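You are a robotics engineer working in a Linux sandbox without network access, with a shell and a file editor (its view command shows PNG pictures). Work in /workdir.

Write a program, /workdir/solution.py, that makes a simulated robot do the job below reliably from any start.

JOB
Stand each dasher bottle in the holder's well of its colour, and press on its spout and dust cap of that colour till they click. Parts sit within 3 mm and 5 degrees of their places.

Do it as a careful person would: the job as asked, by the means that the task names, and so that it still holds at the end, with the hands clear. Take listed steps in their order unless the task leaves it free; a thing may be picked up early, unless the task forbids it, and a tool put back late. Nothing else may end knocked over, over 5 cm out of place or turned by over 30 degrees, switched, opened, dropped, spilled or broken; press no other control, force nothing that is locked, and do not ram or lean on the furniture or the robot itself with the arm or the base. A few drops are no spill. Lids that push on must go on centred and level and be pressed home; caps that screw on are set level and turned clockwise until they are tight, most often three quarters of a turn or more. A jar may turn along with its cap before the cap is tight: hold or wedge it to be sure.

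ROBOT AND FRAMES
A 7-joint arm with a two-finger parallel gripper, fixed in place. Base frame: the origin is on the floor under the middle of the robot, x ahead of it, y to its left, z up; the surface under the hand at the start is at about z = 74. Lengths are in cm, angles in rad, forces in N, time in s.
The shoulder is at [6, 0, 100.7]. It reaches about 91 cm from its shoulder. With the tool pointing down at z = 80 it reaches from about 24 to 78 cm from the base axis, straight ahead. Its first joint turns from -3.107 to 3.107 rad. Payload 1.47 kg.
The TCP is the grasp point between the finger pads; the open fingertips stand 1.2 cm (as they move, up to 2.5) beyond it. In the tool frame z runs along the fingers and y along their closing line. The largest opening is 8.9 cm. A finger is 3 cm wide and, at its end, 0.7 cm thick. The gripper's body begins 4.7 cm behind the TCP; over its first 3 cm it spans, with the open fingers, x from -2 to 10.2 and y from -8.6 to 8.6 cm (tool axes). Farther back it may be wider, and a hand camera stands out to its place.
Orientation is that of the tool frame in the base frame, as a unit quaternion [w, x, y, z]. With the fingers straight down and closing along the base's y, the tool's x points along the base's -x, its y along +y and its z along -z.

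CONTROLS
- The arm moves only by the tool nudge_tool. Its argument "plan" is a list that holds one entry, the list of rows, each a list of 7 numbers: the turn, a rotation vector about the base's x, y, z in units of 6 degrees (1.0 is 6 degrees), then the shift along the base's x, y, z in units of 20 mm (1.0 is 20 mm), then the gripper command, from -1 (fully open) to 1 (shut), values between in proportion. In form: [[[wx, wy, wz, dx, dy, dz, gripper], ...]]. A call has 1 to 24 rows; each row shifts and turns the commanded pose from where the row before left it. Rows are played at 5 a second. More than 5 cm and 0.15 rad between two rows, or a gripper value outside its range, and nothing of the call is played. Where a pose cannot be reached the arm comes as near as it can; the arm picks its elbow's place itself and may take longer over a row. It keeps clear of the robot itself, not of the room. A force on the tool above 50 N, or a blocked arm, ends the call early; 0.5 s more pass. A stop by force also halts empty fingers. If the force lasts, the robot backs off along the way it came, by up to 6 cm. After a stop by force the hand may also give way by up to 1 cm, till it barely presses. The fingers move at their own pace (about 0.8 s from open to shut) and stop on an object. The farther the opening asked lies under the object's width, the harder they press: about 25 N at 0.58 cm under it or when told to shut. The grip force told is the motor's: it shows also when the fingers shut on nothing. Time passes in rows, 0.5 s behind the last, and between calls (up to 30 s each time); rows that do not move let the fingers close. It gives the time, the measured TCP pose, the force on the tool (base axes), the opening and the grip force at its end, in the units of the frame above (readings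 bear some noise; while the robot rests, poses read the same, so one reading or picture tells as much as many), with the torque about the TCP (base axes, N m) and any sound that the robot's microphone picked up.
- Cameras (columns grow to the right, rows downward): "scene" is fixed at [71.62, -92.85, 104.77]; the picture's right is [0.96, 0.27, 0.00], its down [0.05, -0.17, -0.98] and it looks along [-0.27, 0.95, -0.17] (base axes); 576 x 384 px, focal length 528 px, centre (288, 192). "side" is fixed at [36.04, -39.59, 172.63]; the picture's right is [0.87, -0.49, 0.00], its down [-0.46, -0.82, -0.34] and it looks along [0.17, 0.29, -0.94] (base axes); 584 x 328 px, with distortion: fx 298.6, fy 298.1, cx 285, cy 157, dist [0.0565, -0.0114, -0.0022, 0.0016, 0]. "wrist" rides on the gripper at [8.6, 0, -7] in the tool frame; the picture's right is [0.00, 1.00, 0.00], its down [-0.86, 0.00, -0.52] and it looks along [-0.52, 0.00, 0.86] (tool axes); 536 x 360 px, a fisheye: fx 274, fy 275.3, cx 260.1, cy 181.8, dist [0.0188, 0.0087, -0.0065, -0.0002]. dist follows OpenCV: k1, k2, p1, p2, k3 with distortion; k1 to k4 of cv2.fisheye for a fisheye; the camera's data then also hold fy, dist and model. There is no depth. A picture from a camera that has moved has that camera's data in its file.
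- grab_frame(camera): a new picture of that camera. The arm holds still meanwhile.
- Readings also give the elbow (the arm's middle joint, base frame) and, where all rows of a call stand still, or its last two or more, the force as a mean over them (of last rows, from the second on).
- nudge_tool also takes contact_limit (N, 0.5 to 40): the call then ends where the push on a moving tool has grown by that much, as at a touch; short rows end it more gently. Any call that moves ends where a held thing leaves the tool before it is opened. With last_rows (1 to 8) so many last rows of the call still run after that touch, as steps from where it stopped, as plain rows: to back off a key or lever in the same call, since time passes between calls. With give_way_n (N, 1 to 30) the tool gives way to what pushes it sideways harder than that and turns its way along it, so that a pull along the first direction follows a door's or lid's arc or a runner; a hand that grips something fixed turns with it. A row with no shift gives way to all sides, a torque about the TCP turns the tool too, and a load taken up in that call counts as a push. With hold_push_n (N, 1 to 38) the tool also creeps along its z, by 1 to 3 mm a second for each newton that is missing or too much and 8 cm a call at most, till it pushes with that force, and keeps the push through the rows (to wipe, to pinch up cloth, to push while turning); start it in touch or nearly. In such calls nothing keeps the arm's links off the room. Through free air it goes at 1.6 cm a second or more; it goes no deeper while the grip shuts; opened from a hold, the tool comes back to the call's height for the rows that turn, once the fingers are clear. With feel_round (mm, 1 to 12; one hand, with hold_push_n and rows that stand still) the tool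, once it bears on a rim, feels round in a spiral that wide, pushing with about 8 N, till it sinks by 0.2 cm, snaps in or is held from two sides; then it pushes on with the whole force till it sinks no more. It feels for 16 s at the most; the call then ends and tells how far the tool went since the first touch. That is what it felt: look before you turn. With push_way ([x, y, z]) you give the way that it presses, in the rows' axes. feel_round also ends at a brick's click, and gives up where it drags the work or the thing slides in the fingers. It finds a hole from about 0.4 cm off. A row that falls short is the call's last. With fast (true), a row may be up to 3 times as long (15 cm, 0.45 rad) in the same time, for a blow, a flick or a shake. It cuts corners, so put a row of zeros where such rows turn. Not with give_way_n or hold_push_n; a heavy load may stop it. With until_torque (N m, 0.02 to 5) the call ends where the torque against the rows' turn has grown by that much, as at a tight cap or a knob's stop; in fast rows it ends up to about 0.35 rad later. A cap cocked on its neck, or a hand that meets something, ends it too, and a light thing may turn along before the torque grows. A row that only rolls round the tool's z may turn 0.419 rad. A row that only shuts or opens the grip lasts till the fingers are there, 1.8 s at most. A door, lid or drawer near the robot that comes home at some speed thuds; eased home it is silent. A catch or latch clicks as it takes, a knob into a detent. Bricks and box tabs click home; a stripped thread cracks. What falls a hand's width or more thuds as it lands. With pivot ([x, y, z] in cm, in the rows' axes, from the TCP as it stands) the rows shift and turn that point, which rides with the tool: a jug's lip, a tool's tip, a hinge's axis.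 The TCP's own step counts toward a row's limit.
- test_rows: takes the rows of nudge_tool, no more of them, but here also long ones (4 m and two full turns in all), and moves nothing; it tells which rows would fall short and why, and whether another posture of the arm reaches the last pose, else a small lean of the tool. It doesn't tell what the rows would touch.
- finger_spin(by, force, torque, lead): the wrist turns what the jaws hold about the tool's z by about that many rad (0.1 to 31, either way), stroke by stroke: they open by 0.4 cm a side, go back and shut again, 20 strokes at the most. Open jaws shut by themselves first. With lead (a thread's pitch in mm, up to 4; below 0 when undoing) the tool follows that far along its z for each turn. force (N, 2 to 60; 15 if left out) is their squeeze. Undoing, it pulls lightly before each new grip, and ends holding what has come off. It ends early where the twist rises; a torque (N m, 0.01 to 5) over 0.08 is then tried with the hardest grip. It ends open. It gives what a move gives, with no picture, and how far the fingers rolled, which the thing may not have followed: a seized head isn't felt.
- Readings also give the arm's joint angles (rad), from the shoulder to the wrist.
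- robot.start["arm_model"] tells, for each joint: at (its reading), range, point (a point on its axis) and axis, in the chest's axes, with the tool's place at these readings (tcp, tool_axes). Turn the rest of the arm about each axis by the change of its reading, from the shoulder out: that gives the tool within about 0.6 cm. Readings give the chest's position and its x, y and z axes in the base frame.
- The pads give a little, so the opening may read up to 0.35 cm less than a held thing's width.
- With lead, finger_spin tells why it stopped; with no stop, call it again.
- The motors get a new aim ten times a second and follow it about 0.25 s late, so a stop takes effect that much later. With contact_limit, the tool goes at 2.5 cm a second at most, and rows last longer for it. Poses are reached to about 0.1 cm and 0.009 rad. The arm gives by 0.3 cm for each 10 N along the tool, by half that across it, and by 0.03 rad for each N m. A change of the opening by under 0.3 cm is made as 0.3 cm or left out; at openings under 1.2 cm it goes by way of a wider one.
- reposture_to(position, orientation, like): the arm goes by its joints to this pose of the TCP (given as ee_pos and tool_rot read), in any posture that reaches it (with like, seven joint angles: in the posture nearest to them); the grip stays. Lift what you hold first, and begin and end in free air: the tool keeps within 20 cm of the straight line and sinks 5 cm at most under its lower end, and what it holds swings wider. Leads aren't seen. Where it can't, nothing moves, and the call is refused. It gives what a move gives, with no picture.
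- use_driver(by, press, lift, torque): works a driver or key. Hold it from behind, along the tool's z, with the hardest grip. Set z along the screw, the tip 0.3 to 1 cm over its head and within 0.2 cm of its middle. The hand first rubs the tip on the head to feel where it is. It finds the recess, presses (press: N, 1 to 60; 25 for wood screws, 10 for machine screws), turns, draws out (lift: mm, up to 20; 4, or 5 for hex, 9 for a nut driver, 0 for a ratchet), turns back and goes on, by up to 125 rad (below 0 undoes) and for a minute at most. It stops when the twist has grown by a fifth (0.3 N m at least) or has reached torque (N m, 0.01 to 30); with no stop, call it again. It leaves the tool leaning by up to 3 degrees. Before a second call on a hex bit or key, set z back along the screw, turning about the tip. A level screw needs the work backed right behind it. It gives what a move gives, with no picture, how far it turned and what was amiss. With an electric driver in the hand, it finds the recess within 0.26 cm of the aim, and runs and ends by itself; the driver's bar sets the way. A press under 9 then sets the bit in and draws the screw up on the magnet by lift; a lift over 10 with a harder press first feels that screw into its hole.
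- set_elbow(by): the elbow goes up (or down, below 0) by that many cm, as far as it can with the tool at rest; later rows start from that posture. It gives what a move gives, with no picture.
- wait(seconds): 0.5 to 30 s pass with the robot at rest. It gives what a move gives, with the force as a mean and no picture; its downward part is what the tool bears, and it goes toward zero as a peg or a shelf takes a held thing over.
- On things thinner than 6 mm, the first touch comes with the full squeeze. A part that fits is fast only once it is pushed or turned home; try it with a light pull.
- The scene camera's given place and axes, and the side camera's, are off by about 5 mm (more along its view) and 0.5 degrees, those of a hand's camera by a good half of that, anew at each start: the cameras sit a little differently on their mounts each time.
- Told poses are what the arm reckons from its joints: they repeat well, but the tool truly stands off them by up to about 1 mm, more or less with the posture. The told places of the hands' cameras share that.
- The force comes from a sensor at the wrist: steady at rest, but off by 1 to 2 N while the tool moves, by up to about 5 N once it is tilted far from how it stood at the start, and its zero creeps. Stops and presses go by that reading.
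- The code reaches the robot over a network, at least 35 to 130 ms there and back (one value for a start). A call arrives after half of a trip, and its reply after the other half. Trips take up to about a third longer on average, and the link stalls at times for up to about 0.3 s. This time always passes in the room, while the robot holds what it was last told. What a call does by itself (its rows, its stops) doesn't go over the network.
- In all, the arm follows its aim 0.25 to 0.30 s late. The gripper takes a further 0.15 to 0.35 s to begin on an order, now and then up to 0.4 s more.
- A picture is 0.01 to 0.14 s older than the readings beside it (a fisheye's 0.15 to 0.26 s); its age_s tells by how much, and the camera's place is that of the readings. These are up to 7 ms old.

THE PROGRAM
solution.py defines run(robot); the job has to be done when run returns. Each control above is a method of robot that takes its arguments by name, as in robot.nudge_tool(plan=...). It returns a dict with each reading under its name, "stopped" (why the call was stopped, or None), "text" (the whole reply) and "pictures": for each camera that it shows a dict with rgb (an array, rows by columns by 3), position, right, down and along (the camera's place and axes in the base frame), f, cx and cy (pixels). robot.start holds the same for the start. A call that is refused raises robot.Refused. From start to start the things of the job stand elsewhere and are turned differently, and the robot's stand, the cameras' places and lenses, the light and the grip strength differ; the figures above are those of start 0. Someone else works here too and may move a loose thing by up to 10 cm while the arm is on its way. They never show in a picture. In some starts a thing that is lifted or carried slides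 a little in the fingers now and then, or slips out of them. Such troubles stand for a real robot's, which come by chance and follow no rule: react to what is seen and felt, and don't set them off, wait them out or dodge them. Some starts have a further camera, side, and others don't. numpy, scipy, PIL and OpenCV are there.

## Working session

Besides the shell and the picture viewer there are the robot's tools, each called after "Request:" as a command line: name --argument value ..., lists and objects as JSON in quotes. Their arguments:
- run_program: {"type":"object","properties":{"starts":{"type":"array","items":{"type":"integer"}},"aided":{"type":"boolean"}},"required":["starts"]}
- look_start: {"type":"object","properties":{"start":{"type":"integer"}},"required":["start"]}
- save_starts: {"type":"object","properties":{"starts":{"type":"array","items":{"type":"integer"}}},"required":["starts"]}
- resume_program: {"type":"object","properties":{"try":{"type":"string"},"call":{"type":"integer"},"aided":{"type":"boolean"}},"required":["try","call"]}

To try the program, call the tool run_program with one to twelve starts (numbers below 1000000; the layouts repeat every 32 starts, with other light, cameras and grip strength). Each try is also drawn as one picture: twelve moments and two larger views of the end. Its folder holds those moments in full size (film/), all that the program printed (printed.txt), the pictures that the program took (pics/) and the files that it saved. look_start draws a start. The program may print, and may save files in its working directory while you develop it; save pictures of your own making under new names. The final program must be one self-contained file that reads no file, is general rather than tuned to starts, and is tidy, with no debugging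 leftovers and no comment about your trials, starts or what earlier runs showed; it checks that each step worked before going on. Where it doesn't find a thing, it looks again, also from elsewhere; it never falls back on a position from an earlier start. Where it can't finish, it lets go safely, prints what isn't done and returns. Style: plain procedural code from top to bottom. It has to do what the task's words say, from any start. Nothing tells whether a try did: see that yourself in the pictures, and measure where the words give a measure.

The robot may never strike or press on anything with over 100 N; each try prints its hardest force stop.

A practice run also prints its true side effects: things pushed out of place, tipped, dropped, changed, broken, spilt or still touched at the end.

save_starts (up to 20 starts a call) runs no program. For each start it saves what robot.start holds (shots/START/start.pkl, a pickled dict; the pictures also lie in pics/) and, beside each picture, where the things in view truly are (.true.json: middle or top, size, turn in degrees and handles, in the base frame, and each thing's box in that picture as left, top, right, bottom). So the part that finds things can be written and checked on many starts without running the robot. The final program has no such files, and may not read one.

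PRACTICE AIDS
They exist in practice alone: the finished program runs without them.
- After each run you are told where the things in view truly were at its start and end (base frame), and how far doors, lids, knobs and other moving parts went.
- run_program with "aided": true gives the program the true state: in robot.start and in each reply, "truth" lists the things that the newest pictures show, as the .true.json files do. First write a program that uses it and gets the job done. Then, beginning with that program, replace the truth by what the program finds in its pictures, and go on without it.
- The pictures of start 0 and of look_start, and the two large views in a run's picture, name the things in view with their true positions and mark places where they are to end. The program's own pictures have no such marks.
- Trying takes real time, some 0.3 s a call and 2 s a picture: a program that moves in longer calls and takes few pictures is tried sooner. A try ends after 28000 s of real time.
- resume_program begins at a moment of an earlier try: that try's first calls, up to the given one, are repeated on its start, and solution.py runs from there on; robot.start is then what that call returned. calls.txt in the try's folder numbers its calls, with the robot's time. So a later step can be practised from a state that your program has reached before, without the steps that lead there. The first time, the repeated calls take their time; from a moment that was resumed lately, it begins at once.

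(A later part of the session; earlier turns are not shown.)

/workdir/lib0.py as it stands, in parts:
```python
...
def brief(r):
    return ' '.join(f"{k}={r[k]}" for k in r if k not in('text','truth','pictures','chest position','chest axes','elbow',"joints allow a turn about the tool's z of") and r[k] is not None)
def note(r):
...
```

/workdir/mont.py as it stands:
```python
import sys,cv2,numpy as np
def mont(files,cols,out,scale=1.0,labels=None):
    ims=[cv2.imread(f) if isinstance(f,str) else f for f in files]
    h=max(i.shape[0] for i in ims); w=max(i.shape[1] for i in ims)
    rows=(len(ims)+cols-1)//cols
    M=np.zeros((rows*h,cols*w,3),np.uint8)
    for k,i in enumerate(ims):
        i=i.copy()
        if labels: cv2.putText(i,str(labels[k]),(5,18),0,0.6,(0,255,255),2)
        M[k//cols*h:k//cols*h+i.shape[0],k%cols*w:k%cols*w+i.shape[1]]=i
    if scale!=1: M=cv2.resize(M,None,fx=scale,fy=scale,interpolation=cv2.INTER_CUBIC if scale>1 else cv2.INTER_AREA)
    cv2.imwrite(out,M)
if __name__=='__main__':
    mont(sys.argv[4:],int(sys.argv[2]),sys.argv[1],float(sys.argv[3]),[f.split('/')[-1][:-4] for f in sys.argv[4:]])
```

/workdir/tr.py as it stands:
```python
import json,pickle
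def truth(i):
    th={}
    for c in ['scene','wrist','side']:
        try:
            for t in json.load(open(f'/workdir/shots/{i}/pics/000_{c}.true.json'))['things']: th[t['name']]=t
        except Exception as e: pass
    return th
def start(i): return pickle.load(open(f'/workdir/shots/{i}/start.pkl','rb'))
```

Request:
run_program --starts '[0,1,3,4]' --aided true

```text
start 0: the program ran to its end; ended at 25 s after 23 calls; force stops 0; side effects: none; picture: runs/004_start0/film.png
truly, at the start (base frame, cm): red dasher bottle middle [57.0, 20.8, 79.2], turned 177.0 degrees; yellow dasher bottle middle [35.8, 5.4, 79.2], turned 53.0 degrees; green dasher bottle middle [54.1, 10.1, 79.2], turned -30.0 degrees; blue dasher bottle middle [62.9, 15.6, 79.2], turned -136.0 degrees; purple dasher bottle middle [69.9, -1.0, 79.2], turned -55.0 degrees; red spout middle [54.5, -22.1, 75.3], turned -137.0 degrees; red dust cap middle [51.5, -26.7, 74.8], turned 88.0 degrees; yellow spout middle [81.7, -5.7, 75.3], turned -121.0 degrees; yellow dust cap middle [31.5, -1.1, 74.8], turned 70.0 degrees; green spout middle [67.6, -21.0, 75.3], turned -148.0 degrees; green dust cap middle [34.4, -7.7, 74.8], turned 170.0 degrees; blue spout middle [78.3, -8.8, 75.3], turned -8.0 degrees; blue dust cap middle [46.8, -22.3, 74.8], turned -58.0 degrees; purple spout middle [43.7, -15.1, 75.3], turned 154.0 degrees; purple dust cap middle [35.9, -13.7, 74.8], turned -78.0 degrees; spout block middle [46.8, -7.6, 75.3], turned -45.0 degrees
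truly, at the end (base frame, cm): red dasher bottle middle [57.0, 20.8, 79.2], turned 177.0 degrees; yellow dasher bottle middle [35.8, 5.4, 79.2], turned 53.0 degrees; green dasher bottle middle [54.1, 10.1, 79.2], turned -30.0 degrees; blue dasher bottle middle [62.9, 15.6, 79.2], turned -136.0 degrees; purple dasher bottle middle [69.9, -1.0, 79.2], turned -55.0 degrees; red spout middle [54.5, -22.1, 75.3], turned -137.0 degrees; red dust cap middle [51.5, -26.7, 74.8], turned 88.0 degrees; yellow spout middle [81.7, -5.7, 75.3], turned -121.0 degrees; yellow dust cap middle [31.5, -1.1, 74.8], turned 70.0 degrees; green spout middle [67.6, -21.0, 75.3], turned -148.0 degrees; green dust cap middle [34.4, -7.7, 74.8], turned 170.0 degrees; blue spout middle [78.3, -8.8, 75.3], turned -8.0 degrees; blue dust cap middle [46.8, -22.3, 74.8], turned -58.0 degrees; purple spout middle [43.7, -15.1, 75.3], turned 154.0 degrees; purple dust cap middle [35.9, -13.7, 74.8], turned -78.0 degrees; spout block middle [46.8, -7.6, 75.3], turned -45.0 degrees
 -0.003, 0.885, -0.002]
JUMP [ 67.62   3.4  101.63] [0.06 0.13 0.   1.96 0.   0.51 0.  ] real 1.2 time=10.4 ee_pos=[67.67, 3.48, 101.56] tool_rot=[-0.007, 0.963, 0.027, 0.268] wrist_force=[-0.9, -0.5, -0.1] ft_torque=[0.06, -0.13, 0.03] opening=8.88 finger_force=0.1 joint angles=[-0.044, 0.129, 0.105, 1.963, -0.03, 0.508, 0.023]
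JUMP [ 58.25   0.88 101.55] [-0.08  0.08  0.    1.84  0.27  1.15 -1.35] real 2.0 time=13.0 ee_pos=[58.26, 0.86, 101.58] tool_rot=[-0.072, 0.828, 0.545, 0.108] wrist_force=[0.0, -0.1, 0.3] ft_torque=[0.01, 0.0, 0.0] opening=8.88 finger_force=0.1 joint angles=[-0.213, 0.082, 0.136, 1.84, 0.258, 1.148, -1.34]
JUMP [ 38.54  -8.58 101.63] [-0.26 -0.94 -0.    2.83 -0.    0.71  0.  ] real 2.1 time=16.1 ee_pos=[38.54, -8.52, 101.63] tool_rot=[0.034, 0.955, -0.123, 0.266] wrist_force=[0.0, -0.6, -0.2] ft_torque=[0.08, -0.02, 0.04] opening=8.88 finger_force=0.1 joint angles=[-0.255, -0.941, -0.002, 2.829, -0.002, 0.709, 0.002]
JUMP [ 57.8   -6.95 101.55] [-0.03  0.08 -0.    1.84 -0.27  1.15  1.35] real 2.3 time=18.5 ee_pos=[57.84, -6.97, 101.54] tool_rot=[0.08, 0.795, -0.592, 0.105] wrist_force=[0.2, 0.6, -0.3] ft_torque=[-0.1, 0.01, -0.02] opening=8.88 finger_force=0.1 joint angles=[-0.075, 0.084, 0.044, 1.838, -0.281, 1.15, 1.356]
JUMP [31.5 -1.1 91. ] [-0.04 -0.73  0.    2.82  0.    1.05  0.  ] real 1.4 time=20.9 ee_pos=[31.46, -1.13, 90.99] tool_rot=[0.001, 1.0, -0.022, 0.002] wrist_force=[0.2, 0.0, -0.4] ft_torque=[0.0, 0.02, 0.0] opening=8.88 finger_force=0.1 joint angles=[-0.04, -0.735, -0.002, 2.826, -0.002, 1.047, 0.003]
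JUMP [34.4 -7.7 91. ] [-0.26 -0.55  0.    2.72  0.    0.98  0.  ] real 1.1 time=22.1 ee_pos=[34.46, -7.71, 91.0] tool_rot=[-0.001, 0.991, -0.132, -0.001] wrist_force=[0.3, -0.2, 0.2] ft_torque=[0.04, 0.03, -0.01] opening=8.88 finger_force=0.0 joint angles=[-0.258, -0.548, -0.007, 2.712, -0.002, 0.979, 0.002]
JUMP [ 35.9 -13.7  91. ] [-0.43 -0.41  0.    2.61  0.    0.94  0.  ] real 0.7 time=23.2 ee_pos=[35.92, -13.7, 91.02] tool_rot=[0.0, 0.978, -0.21, -0.001] wrist_force=[-0.2, -0.5, -0.1] ft_torque=[0.07, -0.02, -0.01] opening=8.88 finger_force=0.1 joint angles=[-0.433, -0.412, 0.002, 2.613, 0.002, 0.941, -0.007]
JUMP [ 43.7 -15.1  91. ] [-0.38 -0.14  0.    2.37  0.    0.91  0.  ] real 1.2 time=25.1 ee_pos=[43.62, -15.1, 90.98] tool_rot=[-0.001, 0.981, -0.192, 0.0] wrist_force=[0.1, -0.3, 0.2] ft_torque=[0.05, 0.01, 0.0] opening=8.88 finger_force=0.1 joint angles=[-0.403, -0.14, 0.021, 2.368, 0.007, 0.915, -0.002]

start 1: the program ran to its end; ended at 27 s after 23 calls; force stops 0; side effects: none; picture: runs/004_start1/film.png
truly, at the start (base frame, cm): red dasher bottle middle [51.7, 43.4, 79.2], turned 126.0 degrees; yellow dasher bottle middle [38.7, 62.5, 79.2], turned 54.0 degrees; green dasher bottle middle [56.4, 30.3, 79.2], turned -66.0 degrees; blue dasher bottle middle [61.7, 39.2, 79.2], turned -16.0 degrees; purple dasher bottle middle [36.4, 21.0, 79.2], turned -74.0 degrees; red spout middle [43.9, 58.9, 75.3], turned 136.0 degrees; red dust cap middle [42.7, 48.7, 74.8], turned -152.0 degrees; yellow spout middle [52.8, 25.0, 75.3], turned -77.0 degrees; yellow dust cap middle [17.1, 42.5, 74.8], turned -81.0 degrees; green spout middle [36.5, 54.7, 75.3], turned 54.0 degrees; green dust cap middle [26.2, 33.1, 74.8], turned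 179.0 degrees; blue spout middle [47.3, 53.0, 75.3], turned 178.0 degrees; blue dust cap middle [44.3, 17.7, 74.8], turned -138.0 degrees; purple spout middle [44.5, 36.0, 78.1], turned -169.0 degrees; purple dust cap middle [22.0, 47.6, 74.8], turned 24.0 degrees; spout block middle [32.7, 34.8, 75.3], turned -45.0 degrees
truly, at the end (base frame, cm): red dasher bottle middle [51.7, 43.4, 79.2], turned 126.0 degrees; yellow dasher bottle middle [38.7, 62.5, 79.2], turned 54.0 degrees; green dasher bottle middle [56.4, 30.3, 79.2], turned -66.0 degrees; blue dasher bottle middle [61.7, 39.2, 79.2], turned -16.0 degrees; purple dasher bottle middle [36.4, 21.0, 79.2], turned -74.0 degrees; red spout middle [43.9, 58.9, 75.3], turned 136.0 degrees; red dust cap middle [42.7, 48.7, 74.8], turned -152.0 degrees; yellow spout middle [52.8, 25.0, 75.3], turned -77.0 degrees; yellow dust cap middle [17.1, 42.5, 74.8], turned -81.0 degrees; green spout middle [36.5, 54.7, 75.3], turned 54.0 degrees; green dust cap middle [26.2, 33.1, 74.8], turned 179.0 degrees; blue spout middle [47.3, 53.0, 75.3], turned 178.0 degrees; blue dust cap middle [44.3, 17.7, 74.8], turned -138.0 degrees; purple spout middle [44.5, 36.0, 78.1], turned -169.0 degrees; purple dust cap middle [22.0, 47.6, 74.8], turned 24.0 degrees; spout block middle [32.7, 34.8, 75.3], turned -45.0 degrees
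.166, -0.593, -0.009, 2.304, -0.002, 0.888, 0.002]
JUMP [ 29.69  50.6  101.63] [ 1.13 -0.06 -0.    2.19 -0.    0.48  0.  ] real 1.8 time=11.2 ee_pos=[29.57, 50.73, 101.55] tool_rot=[-0.141, 0.813, 0.519, 0.223] wrist_force=[0.8, 0.1, -0.4] ft_torque=[0.01, 0.11, 0.06] opening=8.89 finger_force=0.0 joint angles=[1.112, -0.058, 0.024, 2.178, -0.002, 0.485, 0.0]
JUMP [ 37.3   43.71 101.55] [ 0.84  0.13  0.01  1.78  0.27  1.16 -1.35] real 1.7 time=14.4 ee_pos=[37.3, 43.69, 101.54] tool_rot=[-0.114, 0.494, 0.859, 0.064] wrist_force=[0.3, -0.2, 0.3] ft_torque=[0.01, 0.05, 0.01] opening=8.89 finger_force=0.0 joint angles=[0.92, 0.133, -0.073, 1.777, 0.281, 1.164, -1.354]
JUMP [ 44.56  24.44 101.63] [ 0.56 -0.41 -0.    2.52  0.    0.5   0.  ] real 2.2 time=16.8 ee_pos=[44.53, 24.46, 101.66] tool_rot=[-0.075, 0.924, 0.27, 0.258] wrist_force=[0.8, -0.3, 0.0] ft_torque=[0.03, 0.12, 0.05] opening=8.89 finger_force=0.0 joint angles=[0.539, -0.415, 0.024, 2.522, 0.024, 0.492, -0.023]
JUMP [ 43.33  38.69 101.55] [ 0.91  0.13 -0.01  1.78 -0.27  1.16  1.34] real 1.5 time=19.2 ee_pos=[43.29, 38.7, 101.54] tool_rot=[0.023, 0.976, -0.172, 0.128] wrist_force=[0.1, -0.2, -0.1] ft_torque=[0.03, 0.02, 0.01] opening=8.89 finger_force=0.0 joint angles=[0.808, 0.133, 0.099, 1.777, -0.286, 1.166, 1.361]
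JUMP [26.2 33.1 91. ] [ 1.02 -0.2   0.    2.43  0.    0.91  0.  ] real 2.0 time=21.7 ee_pos=[26.16, 33.1, 91.04] tool_rot=[0.001, 0.873, 0.488, 0.002] wrist_force=[0.1, 0.1, 0.1] ft_torque=[-0.02, 0.01, 0.0] opening=8.89 finger_force=0.0 joint angles=[1.016, -0.202, 0.009, 2.429, -0.002, 0.913, 0.007]
JUMP [17.1 42.5 91. ] [ 1.32 -0.03 -0.    2.25 -0.    0.92  0.  ] real 1.1 time=23.7 ee_pos=[17.17, 42.46, 91.07] tool_rot=[0.0, 0.791, 0.612, 0.0] wrist_force=[0.1, -0.4, 0.0] ft_torque=[0.06, 0.0, 0.01] opening=8.89 finger_force=0.0 joint angles=[1.143, -0.033, 0.168, 2.25, 0.007, 0.925, -0.007]
JUMP [44.3 17.7 91. ] [ 0.43 -0.09 -0.    2.31 -0.    0.92  0.  ] real 1.3 time=25.4 ee_pos=[44.52, 17.48, 90.99] tool_rot=[-0.001, 0.977, 0.211, 0.0] wrist_force=[0.2, -0.2, -0.2] ft_torque=[0.01, 0.05, 0.0] opening=8.89 finger_force=0.0 joint angles=[0.454, -0.084, -0.026, 2.307, 0.0, 0.918, 0.002]
JUMP [22.  47.6 91. ] [ 1.25  0.17 -0.    2.01  0.    0.97  0.  ] real 1.3 time=27.2 ee_pos=[21.96, 47.65, 91.05] tool_rot=[0.0, 0.811, 0.585, 0.0] wrist_force=[-0.1, 0.0, 0.1] ft_torque=[0.02, 0.0, 0.01] opening=8.89 finger_force=0.0 joint angles=[1.215, 0.166, 0.033, 2.007, -0.007, 0.969, 0.003]

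start 3: the program ran to its end; ended at 26 s after 23 calls; force stops 0; side effects: none; picture: runs/004_start3/film.png
truly, at the start (base frame, cm): red dasher bottle middle [43.9, 54.5, 79.2], turned 66.0 degrees; yellow dasher bottle middle [29.5, 42.6, 79.2], turned -4.0 degrees; green dasher bottle middle [55.5, 52.0, 79.2], turned 90.0 degrees; blue dasher bottle middle [40.7, 18.6, 79.2], turned 39.0 degrees; purple dasher bottle middle [44.9, 47.4, 79.2], turned -7.0 degrees; red spout middle [35.2, 54.5, 75.3], turned -48.0 degrees; red dust cap middle [57.0, 45.4, 74.8], turned -43.0 degrees; yellow spout middle [30.5, 20.8, 75.3], turned -112.0 degrees; yellow dust cap middle [52.8, 21.4, 74.8], turned -1.0 degrees; green spout middle [41.9, 36.6, 78.1], turned 106.0 degrees; green dust cap middle [68.7, 23.2, 74.8], turned 84.0 degrees; blue spout middle [27.7, 50.9, 75.3], turned -171.0 degrees; blue dust cap middle [67.8, 47.1, 74.8], turned -171.0 degrees; purple spout middle [37.5, 44.4, 75.3], turned 92.0 degrees; purple dust cap middle [31.9, 29.7, 74.8], turned -160.0 degrees
truly, at the end (base frame, cm): red dasher bottle middle [43.9, 54.5, 79.2], turned 66.0 degrees; yellow dasher bottle middle [29.5, 42.6, 79.2], turned -4.0 degrees; green dasher bottle middle [55.5, 52.0, 79.2], turned 90.0 degrees; blue dasher bottle middle [40.7, 18.6, 79.2], turned 39.0 degrees; purple dasher bottle middle [44.9, 47.4, 79.2], turned -7.0 degrees; red spout middle [35.2, 54.5, 75.3], turned -48.0 degrees; red dust cap middle [57.0, 45.4, 74.8], turned -43.0 degrees; yellow spout middle [30.5, 20.8, 75.3], turned -112.0 degrees; yellow dust cap middle [52.8, 21.4, 74.8], turned -1.0 degrees; green spout middle [41.9, 36.6, 78.1], turned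 106.0 degrees; green dust cap middle [68.7, 23.2, 74.8], turned 84.0 degrees; blue spout middle [27.7, 50.9, 75.3], turned -171.0 degrees; blue dust cap middle [67.8, 47.1, 74.8], turned -171.0 degrees; purple spout middle [37.5, 44.4, 75.3], turned 92.0 degrees; purple dust cap middle [31.9, 29.7, 74.8], turned -160.0 degrees; spout block middle [48.5, 27.7, 75.3], turned 0.0 degrees
s=[-0.168, -0.597, -0.005, 2.309, -0.002, 0.885, 0.002]
JUMP [ 33.12  42.64 101.63] [ 1.   -0.24 -0.    2.37 -0.    0.47  0.  ] real 2.2 time=11.8 ee_pos=[33.12, 42.56, 101.61] tool_rot=[-0.128, 0.846, 0.463, 0.233] wrist_force=[0.1, -1.2, -0.2] ft_torque=[0.17, -0.01, 0.08] opening=8.88 finger_force=0.0 joint angles=[0.967, -0.241, 0.037, 2.367, 0.019, 0.478, -0.012]
JUMP [ 46.71  40.45 101.55] [ 0.66  0.26  0.03  1.61  0.26  1.2  -1.33] real 2.8 time=14.9 ee_pos=[46.69, 40.47, 101.56] tool_rot=[-0.108, 0.563, 0.816, 0.075] wrist_force=[-0.2, -0.3, -0.1] ft_torque=[0.04, -0.03, -0.02] opening=8.88 finger_force=0.1 joint angles=[0.639, 0.258, 0.058, 1.616, 0.253, 1.194, -1.325]
JUMP [ 58.14  25.85 101.63] [ 0.46  0.01  0.    2.1  -0.    0.49  0.  ] real 2.2 time=17.2 ee_pos=[58.17, 25.84, 101.64] tool_rot=[-0.06, 0.939, 0.218, 0.26] wrist_force=[0.4, -1.0, -0.2] ft_torque=[0.16, 0.03, 0.13] opening=8.88 finger_force=0.0 joint angles=[0.604, 0.014, -0.145, 2.1, 0.0, 0.487, 0.003]
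JUMP [ 51.85  34.52 101.55] [ 0.76  0.26 -0.03  1.61 -0.26  1.2   1.33] real 1.4 time=19.5 ee_pos=[51.85, 34.5, 101.53] tool_rot=[0.032, 0.96, -0.25, 0.126] wrist_force=[0.3, 0.0, -0.2] ft_torque=[0.02, 0.04, 0.02] opening=8.88 finger_force=0.1 joint angles=[0.766, 0.258, -0.033, 1.614, -0.255, 1.194, 1.328]
JUMP [30.5 20.8 91. ] [ 0.7  -0.44 -0.    2.64  0.    0.95  0.  ] real 1.4 time=21.8 ee_pos=[30.5, 20.79, 91.02] tool_rot=[0.0, 0.939, 0.344, 0.002] wrist_force=[0.3, 0.8, 0.3] ft_torque=[-0.11, 0.03, 0.0] opening=8.88 finger_force=0.0 joint angles=[0.702, -0.445, 0.002, 2.641, 0.0, 0.942, 0.002]
JUMP [31.9 29.7 91. ] [ 0.85 -0.18 -0.    2.41  0.    0.91  0.  ] real 0.9 time=23.1 ee_pos=[31.88, 29.72, 91.01] tool_rot=[-0.001, 0.911, 0.412, 0.0] wrist_force=[0.1, 0.0, -0.2] ft_torque=[0.0, 0.0, 0.0] opening=8.88 finger_force=0.1 joint angles=[0.862, -0.178, -0.009, 2.407, 0.0, 0.913, 0.005]
JUMP [41.9 36.6 91. ] [0.8  0.2  0.   1.96 0.   0.98 0.  ] real 1.0 time=24.6 ee_pos=[41.91, 36.64, 90.97] tool_rot=[-0.001, 0.921, 0.388, -0.002] wrist_force=[0.0, -0.2, 0.1] ft_torque=[0.03, -0.01, 0.0] opening=8.88 finger_force=0.1 joint angles=[0.819, 0.201, -0.026, 1.962, 0.01, 0.981, -0.01]
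JUMP [52.8 21.4 91. ] [0.43 0.2  0.   1.96 0.   0.98 0.  ] real 1.2 time=25.8 ee_pos=[52.8, 21.31, 91.04] tool_rot=[-0.001, 0.977, 0.212, -0.001] wrist_force=[0.3, -0.2, -0.1] ft_torque=[0.02, 0.03, -0.02] opening=8.88 finger_force=0.0 joint angles=[0.447, 0.204, -0.021, 1.958, 0.009, 0.981, -0.007]

start 4: the program ran to its end; ended at 26 s after 23 calls; force stops 0; side effects: none; picture: runs/004_start4/film.png
truly, at the start (base frame, cm): red dasher bottle middle [62.9, 31.7, 79.2], turned 156.0 degrees; yellow dasher bottle middle [53.5, 53.1, 79.2], turned 44.0 degrees; green dasher bottle middle [60.7, 43.7, 79.2], turned -60.0 degrees; blue dasher bottle middle [49.8, 43.0, 79.2], turned -23.0 degrees; purple dasher bottle middle [46.3, 57.9, 79.2], turned 148.0 degrees; red spout middle [50.0, 15.4, 75.3], turned 173.0 degrees; red dust cap middle [45.7, 22.0, 74.8], turned 135.0 degrees; yellow spout middle [27.5, 29.1, 75.3], turned 121.0 degrees; yellow dust cap middle [42.9, 18.0, 74.8], turned -32.0 degrees; green spout middle [20.4, 46.6, 75.3], turned 170.0 degrees; green dust cap middle [16.6, 33.2, 74.8], turned 173.0 degrees; blue spout middle [37.7, 55.7, 75.3], turned -133.0 degrees; blue dust cap middle [54.0, 24.1, 74.8], turned -110.0 degrees; purple spout middle [24.5, 54.0, 75.3], turned 131.0 degrees; purple dust cap middle [20.2, 37.0, 75.8], turned -141.0 degrees; spout block middle [32.7, 34.8, 75.3], turned -45.0 degrees
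truly, at the end (base frame, cm): red dasher bottle middle [62.9, 31.7, 79.2], turned 156.0 degrees; yellow dasher bottle middle [53.5, 53.1, 79.2], turned 44.0 degrees; green dasher bottle middle [60.7, 43.7, 79.2], turned -60.0 degrees; blue dasher bottle middle [49.8, 43.0, 79.2], turned -23.0 degrees; purple dasher bottle middle [46.3, 57.9, 79.2], turned 148.0 degrees; red spout middle [50.0, 15.4, 75.3], turned 173.0 degrees; red dust cap middle [45.7, 22.0, 74.8], turned 135.0 degrees; yellow spout middle [27.5, 29.1, 75.3], turned 121.0 degrees; yellow dust cap middle [42.9, 18.0, 74.8], turned -32.0 degrees; green spout middle [20.4, 46.6, 75.3], turned 170.0 degrees; green dust cap middle [16.6, 33.2, 74.8], turned 173.0 degrees; blue spout middle [37.7, 55.7, 75.3], turned -133.0 degrees; blue dust cap middle [54.0, 24.1, 74.8], turned -110.0 degrees; purple spout middle [24.5, 54.0, 75.3], turned 131.0 degrees; purple dust cap middle [20.2, 37.0, 75.8], turned -141.0 degrees; spout block middle [32.7, 34.8, 75.3], turned -45.0 degrees
, -0.005, 0.888, 0.005]
JUMP [ 50.63  26.96 101.63] [ 0.54 -0.19  0.    2.31  0.    0.47  0.  ] real 1.7 time=11.0 ee_pos=[50.64, 26.99, 101.68] tool_rot=[-0.07, 0.929, 0.258, 0.256] wrist_force=[-0.2, 0.0, -0.8] ft_torque=[0.02, -0.08, 0.01] opening=8.87 finger_force=0.2 joint angles=[0.529, -0.183, 0.016, 2.309, -0.005, 0.478, 0.005]
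JUMP [ 37.83  40.36 101.55] [ 0.76  0.05  0.05  1.88  0.27  1.14 -1.35] real 1.7 time=13.3 ee_pos=[37.88, 40.4, 101.6] tool_rot=[-0.112, 0.515, 0.847, 0.066] wrist_force=[0.2, -0.5, 0.1] ft_torque=[0.07, 0.03, 0.0] opening=8.87 finger_force=0.0 joint angles=[0.724, 0.056, 0.079, 1.869, 0.265, 1.148, -1.347]
JUMP [ 24.34  41.22 101.63] [ 1.15 -0.44 -0.    2.54 -0.    0.5   0.  ] real 1.7 time=15.7 ee_pos=[24.37, 41.23, 101.67] tool_rot=[-0.145, 0.809, 0.524, 0.223] wrist_force=[0.2, -0.2, -0.8] ft_torque=[0.07, 0.02, 0.05] opening=8.87 finger_force=0.1 joint angles=[1.126, -0.435, 0.026, 2.532, 0.023, 0.504, -0.016]
JUMP [ 43.6   35.04 101.55] [ 0.9   0.05 -0.05  1.88 -0.27  1.14  1.35] real 2.4 time=18.9 ee_pos=[43.58, 35.09, 101.59] tool_rot=[0.025, 0.972, -0.195, 0.128] wrist_force=[-0.2, 0.2, -0.4] ft_torque=[-0.05, -0.03, 0.0] opening=8.87 finger_force=0.1 joint angles=[0.853, 0.052, -0.002, 1.876, -0.272, 1.143, 1.354]
JUMP [16.6 33.2 91. ] [ 1.26 -0.34 -0.    2.55  0.    0.93  0.  ] real 1.4 time=21.3 ee_pos=[16.54, 33.16, 90.99] tool_rot=[0.002, 0.806, 0.591, 0.002] wrist_force=[0.1, -0.1, -0.1] ft_torque=[0.01, 0.02, 0.0] opening=8.87 finger_force=0.0 joint angles=[1.243, -0.342, 0.023, 2.559, 0.003, 0.923, -0.003]
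JUMP [27.5 29.1 91. ] [ 0.93 -0.29 -0.    2.51 -0.    0.92  0.  ] real 1.2 time=22.6 ee_pos=[27.53, 29.08, 91.05] tool_rot=[-0.002, 0.893, 0.451, -0.001] wrist_force=[0.3, -0.3, -0.2] ft_torque=[0.03, 0.03, 0.0] opening=8.87 finger_force=0.0 joint angles=[0.915, -0.291, 0.014, 2.512, 0.012, 0.922, -0.014]
JUMP [20.2 37.  91. ] [ 1.2  -0.17 -0.    2.4   0.    0.91  0.  ] real 1.7 time=24.6 ee_pos=[20.31, 36.96, 91.01] tool_rot=[0.001, 0.825, 0.565, -0.002] wrist_force=[0.0, 0.0, -0.3] ft_torque=[-0.01, -0.01, 0.0] opening=8.87 finger_force=0.0 joint angles=[1.22, -0.169, -0.017, 2.396, -0.003, 0.918, 0.003]
JUMP [42.9 18.  91. ] [ 0.45 -0.12 -0.    2.35  0.    0.92  0.  ] real 1.4 time=26.3 ee_pos=[42.96, 17.81, 90.98] tool_rot=[-0.001, 0.975, 0.222, 0.0] wrist_force=[0.2, -0.1, -0.1] ft_torque=[0.01, 0.03, 0.01] opening=8.87 finger_force=0.1 joint angles=[0.436, -0.124, 0.012, 2.351, 0.003, 0.915, -0.002]
```

```bash
cd /workdir; ls runs; cut -c1-400 runs/*_start3/printed.txt
```

```text
003_start0
004_start0
004_start1
004_start3
004_start4
GO [ 46.04  -5.22 114.  ] time=1.2 ee_pos=[46.05, -5.17, 113.97] tool_rot=[0.0, 0.001, 1.0, 0.001] wrist_force=[0.3, 0.4, 0.0] ft_torque=[-0.04, 0.04, 0.0] opening=8.88 finger_force=0.0 joint angles=[-1.696, -0.709, 1.0, 1.737, 0.597, 1.796, 2.464]
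JUMP [ 27.12  36.58 113.57] [ 1.05 -0.59 -0.    2.3   0.    0.89  0.  ] real 2.8 time=5.0 ee_pos=[27.1, 36.61, 113.59] tool_rot=[-0.133, 0.835, 0.481, 0.232] wrist_force=[0.3, -1.0, -0.2] ft_torque=[0.14, 0.01, 0.08] opening=8.88 finger_force=0.0 joint angles=[1.016, -0.592, 0.026, 2.302, 0.019, 0.89, -0.01]
JUMP [ 44.28  17.85 113.57] [ 0.44 -0.59  0.    2.3   0.    0.89  0.  ] real 1.8 time=7.3 ee_pos=[44.29, 17.88, 113.57] tool_rot=[-0.059, 0.94, 0.211, 0.261] wrist_force=[0.5, -1.0, -0.5] ft_torque=[0.16, 0.02, 0.13] opening=8.88 finger_force=0.1 joint angles=[0.429, -0.593, 0.005, 2.306, 0.009, 0.887, -0.012]
JUMP [ 47.59  -7.33 113.57] [-0.17 -0.59  0.    2.3   0.    0.89  0.  ] real 1.3 time=8.9 ee_pos=[47.53, -7.29, 113.52] tool_rot=[0.023, 0.96, -0.084, 0.267] wrist_force=[0.4, -0.5, -0.2] ft_torque=[0.08, 0.05, 0.08] opening=8.88 finger_force=0.1 joint angles=[-0.168, -0.597, -0.005, 2.309, -0.002, 0.885, 0.002]
JUMP [ 33.12  42.64 101.63] [ 1.   -0.24 -0.    2.37 -0.    0.47  0.  ] real 2.2 time=11.8 ee_pos=[33.12, 42.56, 101.61] tool_rot=[-0.128, 0.846, 0.463, 0.233] wrist_force=[0.1, -1.2, -0.2] ft_torque=[0.17, -0.01, 0.08] opening=8.88 finger_force=0.0 joint angles=[0.967, -0.241, 0.037, 2.367, 0.019, 0.478, -0.012]
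JUMP [ 46.71  40.45 101.55] [ 0.66  0.26  0.03  1.61  0.26  1.2  -1.33] real 2.8 time=14.9 ee_pos=[46.69, 40.47, 101.56] tool_rot=[-0.108, 0.563, 0.816, 0.075] wrist_force=[-0.2, -0.3, -0.1] ft_torque=[0.04, -0.03, -0.02] opening=8.88 finger_force=0.1 joint angles=[0.639, 0.258, 0.058, 1.616, 0.253, 1.194, -1.325]
JUMP [ 58.14  25.85 101.63] [ 0.46  0.01  0.    2.1  -0.    0.49  0.  ] real 2.2 time=17.2 ee_pos=[58.17, 25.84, 101.64] tool_rot=[-0.06, 0.939, 0.218, 0.26] wrist_force=[0.4, -1.0, -0.2] ft_torque=[0.16, 0.03, 0.13] opening=8.88 finger_force=0.0 joint angles=[0.604, 0.014, -0.145, 2.1, 0.0, 0.487, 0.003]
JUMP [ 51.85  34.52 101.55] [ 0.76  0.26 -0.03  1.61 -0.26  1.2   1.33] real 1.4 time=19.5 ee_pos=[51.85, 34.5, 101.53] tool_rot=[0.032, 0.96, -0.25, 0.126] wrist_force=[0.3, 0.0, -0.2] ft_torque=[0.02, 0.04, 0.02] opening=8.88 finger_force=0.1 joint angles=[0.766, 0.258, -0.033, 1.614, -0.255, 1.194, 1.328]
JUMP [30.5 20.8 91. ] [ 0.7  -0.44 -0.    2.64  0.    0.95  0.  ] real 1.4 time=21.8 ee_pos=[30.5, 20.79, 91.02] tool_rot=[0.0, 0.939, 0.344, 0.002] wrist_force=[0.3, 0.8, 0.3] ft_torque=[-0.11, 0.03, 0.0] opening=8.88 finger_force=0.0 joint angles=[0.702, -0.445, 0.002, 2.641, 0.0, 0.942, 0.002]
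JUMP [31.9 29.7 91. ] [ 0.85 -0.18 -0.    2.41  0.    0.91  0.  ] real 0.9 time=23.1 ee_pos=[31.88, 29.72, 91.01] tool_rot=[-0.001, 0.911, 0.412, 0.0] wrist_force=[0.1, 0.0, -0.2] ft_torque=[0.0, 0.0, 0.0] opening=8.88 finger_force=0.1 joint angles=[0.862, -0.178, -0.009, 2.407, 0.0, 0.913, 0.005]
JUMP [41.9 36.6 91. ] [0.8  0.2  0.   1.96 0.   0.98 0.  ] real 1.0 time=24.6 ee_pos=[41.91, 36.64, 90.97] tool_rot=[-0.001, 0.921, 0.388, -0.002] wrist_force=[0.0, -0.2, 0.1] ft_torque=[0.03, -0.01, 0.0] opening=8.88 finger_force=0.1 joint angles=[0.819, 0.201, -0.026, 1.962, 0.01, 0.981, -0.01]
JUMP [52.8 21.4 91. ] [0.43 0.2  0.   1.96 0.   0.98 0.  ] real 1.2 time=25.8 ee_pos=[52.8, 21.31, 91.04] tool_rot=[-0.001, 0.977, 0.212, -0.001] wrist_force=[0.3, -0.2, -0.1] ft_torque=[0.02, 0.03, -0.02] opening=8.88 finger_force=0.0 joint angles=[0.447, 0.204, -0.021, 1.958, 0.009, 0.981, -0.007]
```

```bash
cd /workdir; python3 mont.py v/a.png 3 1.15 $(ls runs/004_start3/pics/*wrist.png | tail -n +2)
```

```text
(no output)
```

View /workdir/v/a.png

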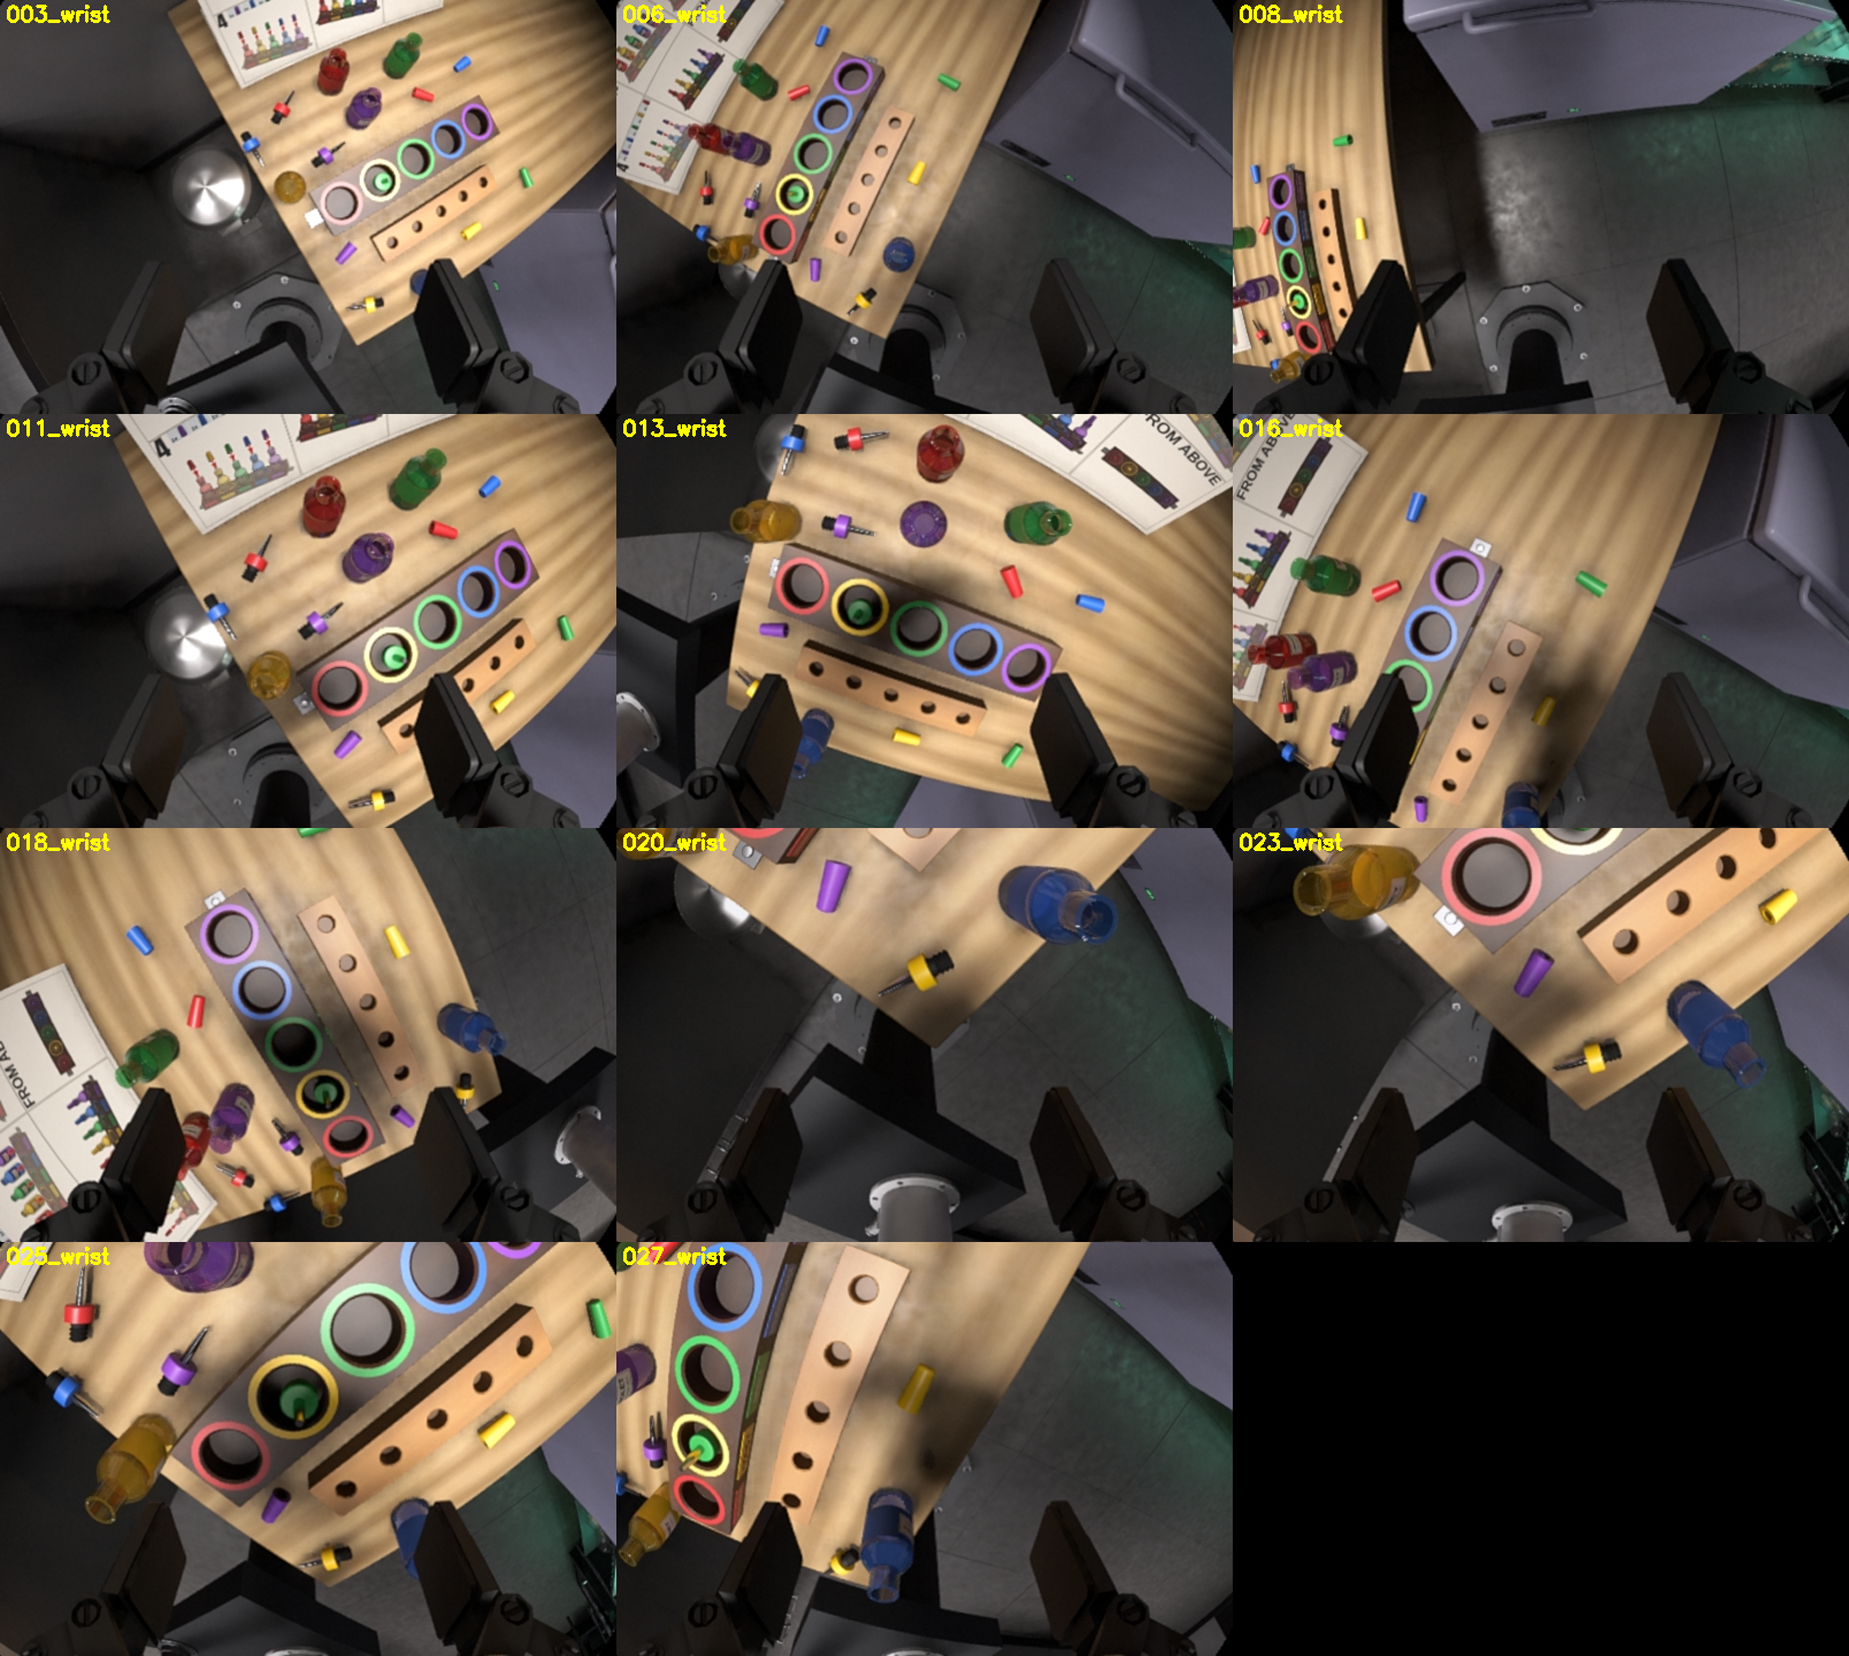

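```bash
cd /workdir; cat > cam0.py <<'E'
import numpy as np, cv2, pickle
def project(pic,P):
    d=np.asarray(P,float)-pic['position']
    x,y,z=d@pic['right'],d@pic['down'],d@pic['along']
    k=pic.get('dist'); fy=pic.get('fy',pic['f'])
    if pic.get('model')=='fisheye':
        r=np.hypot(x,y)+1e-9; t=np.minimum(np.arctan2(r,z),1.5); t2=t*t
        s=t*(1+t2*(k[0]+t2*(k[1]+t2*(k[2]+t2*k[3]))))/r
        x,y=x*s,y*s
    else:
        x,y=x/z,y/z
        if k is not None:
            r2=x*x+y*y; s=1+k[0]*r2+k[1]*r2*r2+k[4]*r2**3
            x,y=x*s+2*k[2]*x*y+k[3]*(r2+2*x*x),y*s+k[2]*(r2+2*y*y)+2*k[3]*x*y
    return np.stack([pic['cx']+pic['f']*x,pic['cy']+fy*y],-1)
def ortho(pic,o,u,v,ur,vr,res):
    a=np.arange(ur[0],ur[1],res);b=np.arange(vr[0],vr[1],res)
    P=np.asarray(o)+a[None,:,None]*np.asarray(u)+b[:,None,None]*np.asarray(v)
    m=project(pic,P).astype(np.float32)
    return cv2.remap(pic['rgb'][:,:,::-1].copy(),m[...,0],m[...,1],cv2.INTER_CUBIC)
def grid(im,ur,vr,res,step=5):
    for a in range(int(np.ceil(ur[0]/step))*step,int(ur[1])+1,step):
        x=int((a-ur[0])/res); cv2.line(im,(x,0),(x,im.shape[0]),(255,255,255),1); cv2.putText(im,str(a),(x+2,12),0,0.4,(0,255,255))
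    for a in range(int(np.ceil(vr[0]/step))*step,int(vr[1])+1,step):
        y=int((a-vr[0])/res); cv2.line(im,(0,y),(im.shape[1],y),(255,255,255),1); cv2.putText(im,str(a),(2,y-2),0,0.4,(0,255,255))
    return im
def load(run): return pickle.load(open(f'/workdir/runs/{run}/log.pkl','rb'))
E
python3 - <<'E'
from cam0 import *
from mont import mont
from tr import *
ims=[]
for i,run,k in ((0,'004_start0',1),(1,'004_start1',0),(3,'004_start3',0),(4,'004_start4',0)):
    L=load(run); b=[t for l in L for t in l['truth'] if t['name']=='spout block']
    b=b[0] if b else dict(centre=[48.5,27.7],yaw=0)
    a=np.radians(b['yaw']);u=np.array([np.cos(a),np.sin(a),0]);v=np.array([np.sin(a),-np.cos(a),0])
    ims.append(grid(ortho(L[k]['pic'],[*b['centre'][:2],74],u,v,(-35,55),(-50,20),0.1),(-35,55),(-50,20),0.1,10))
mont(ims,2,'v/a.png')
E
```

```text
(no output)
```

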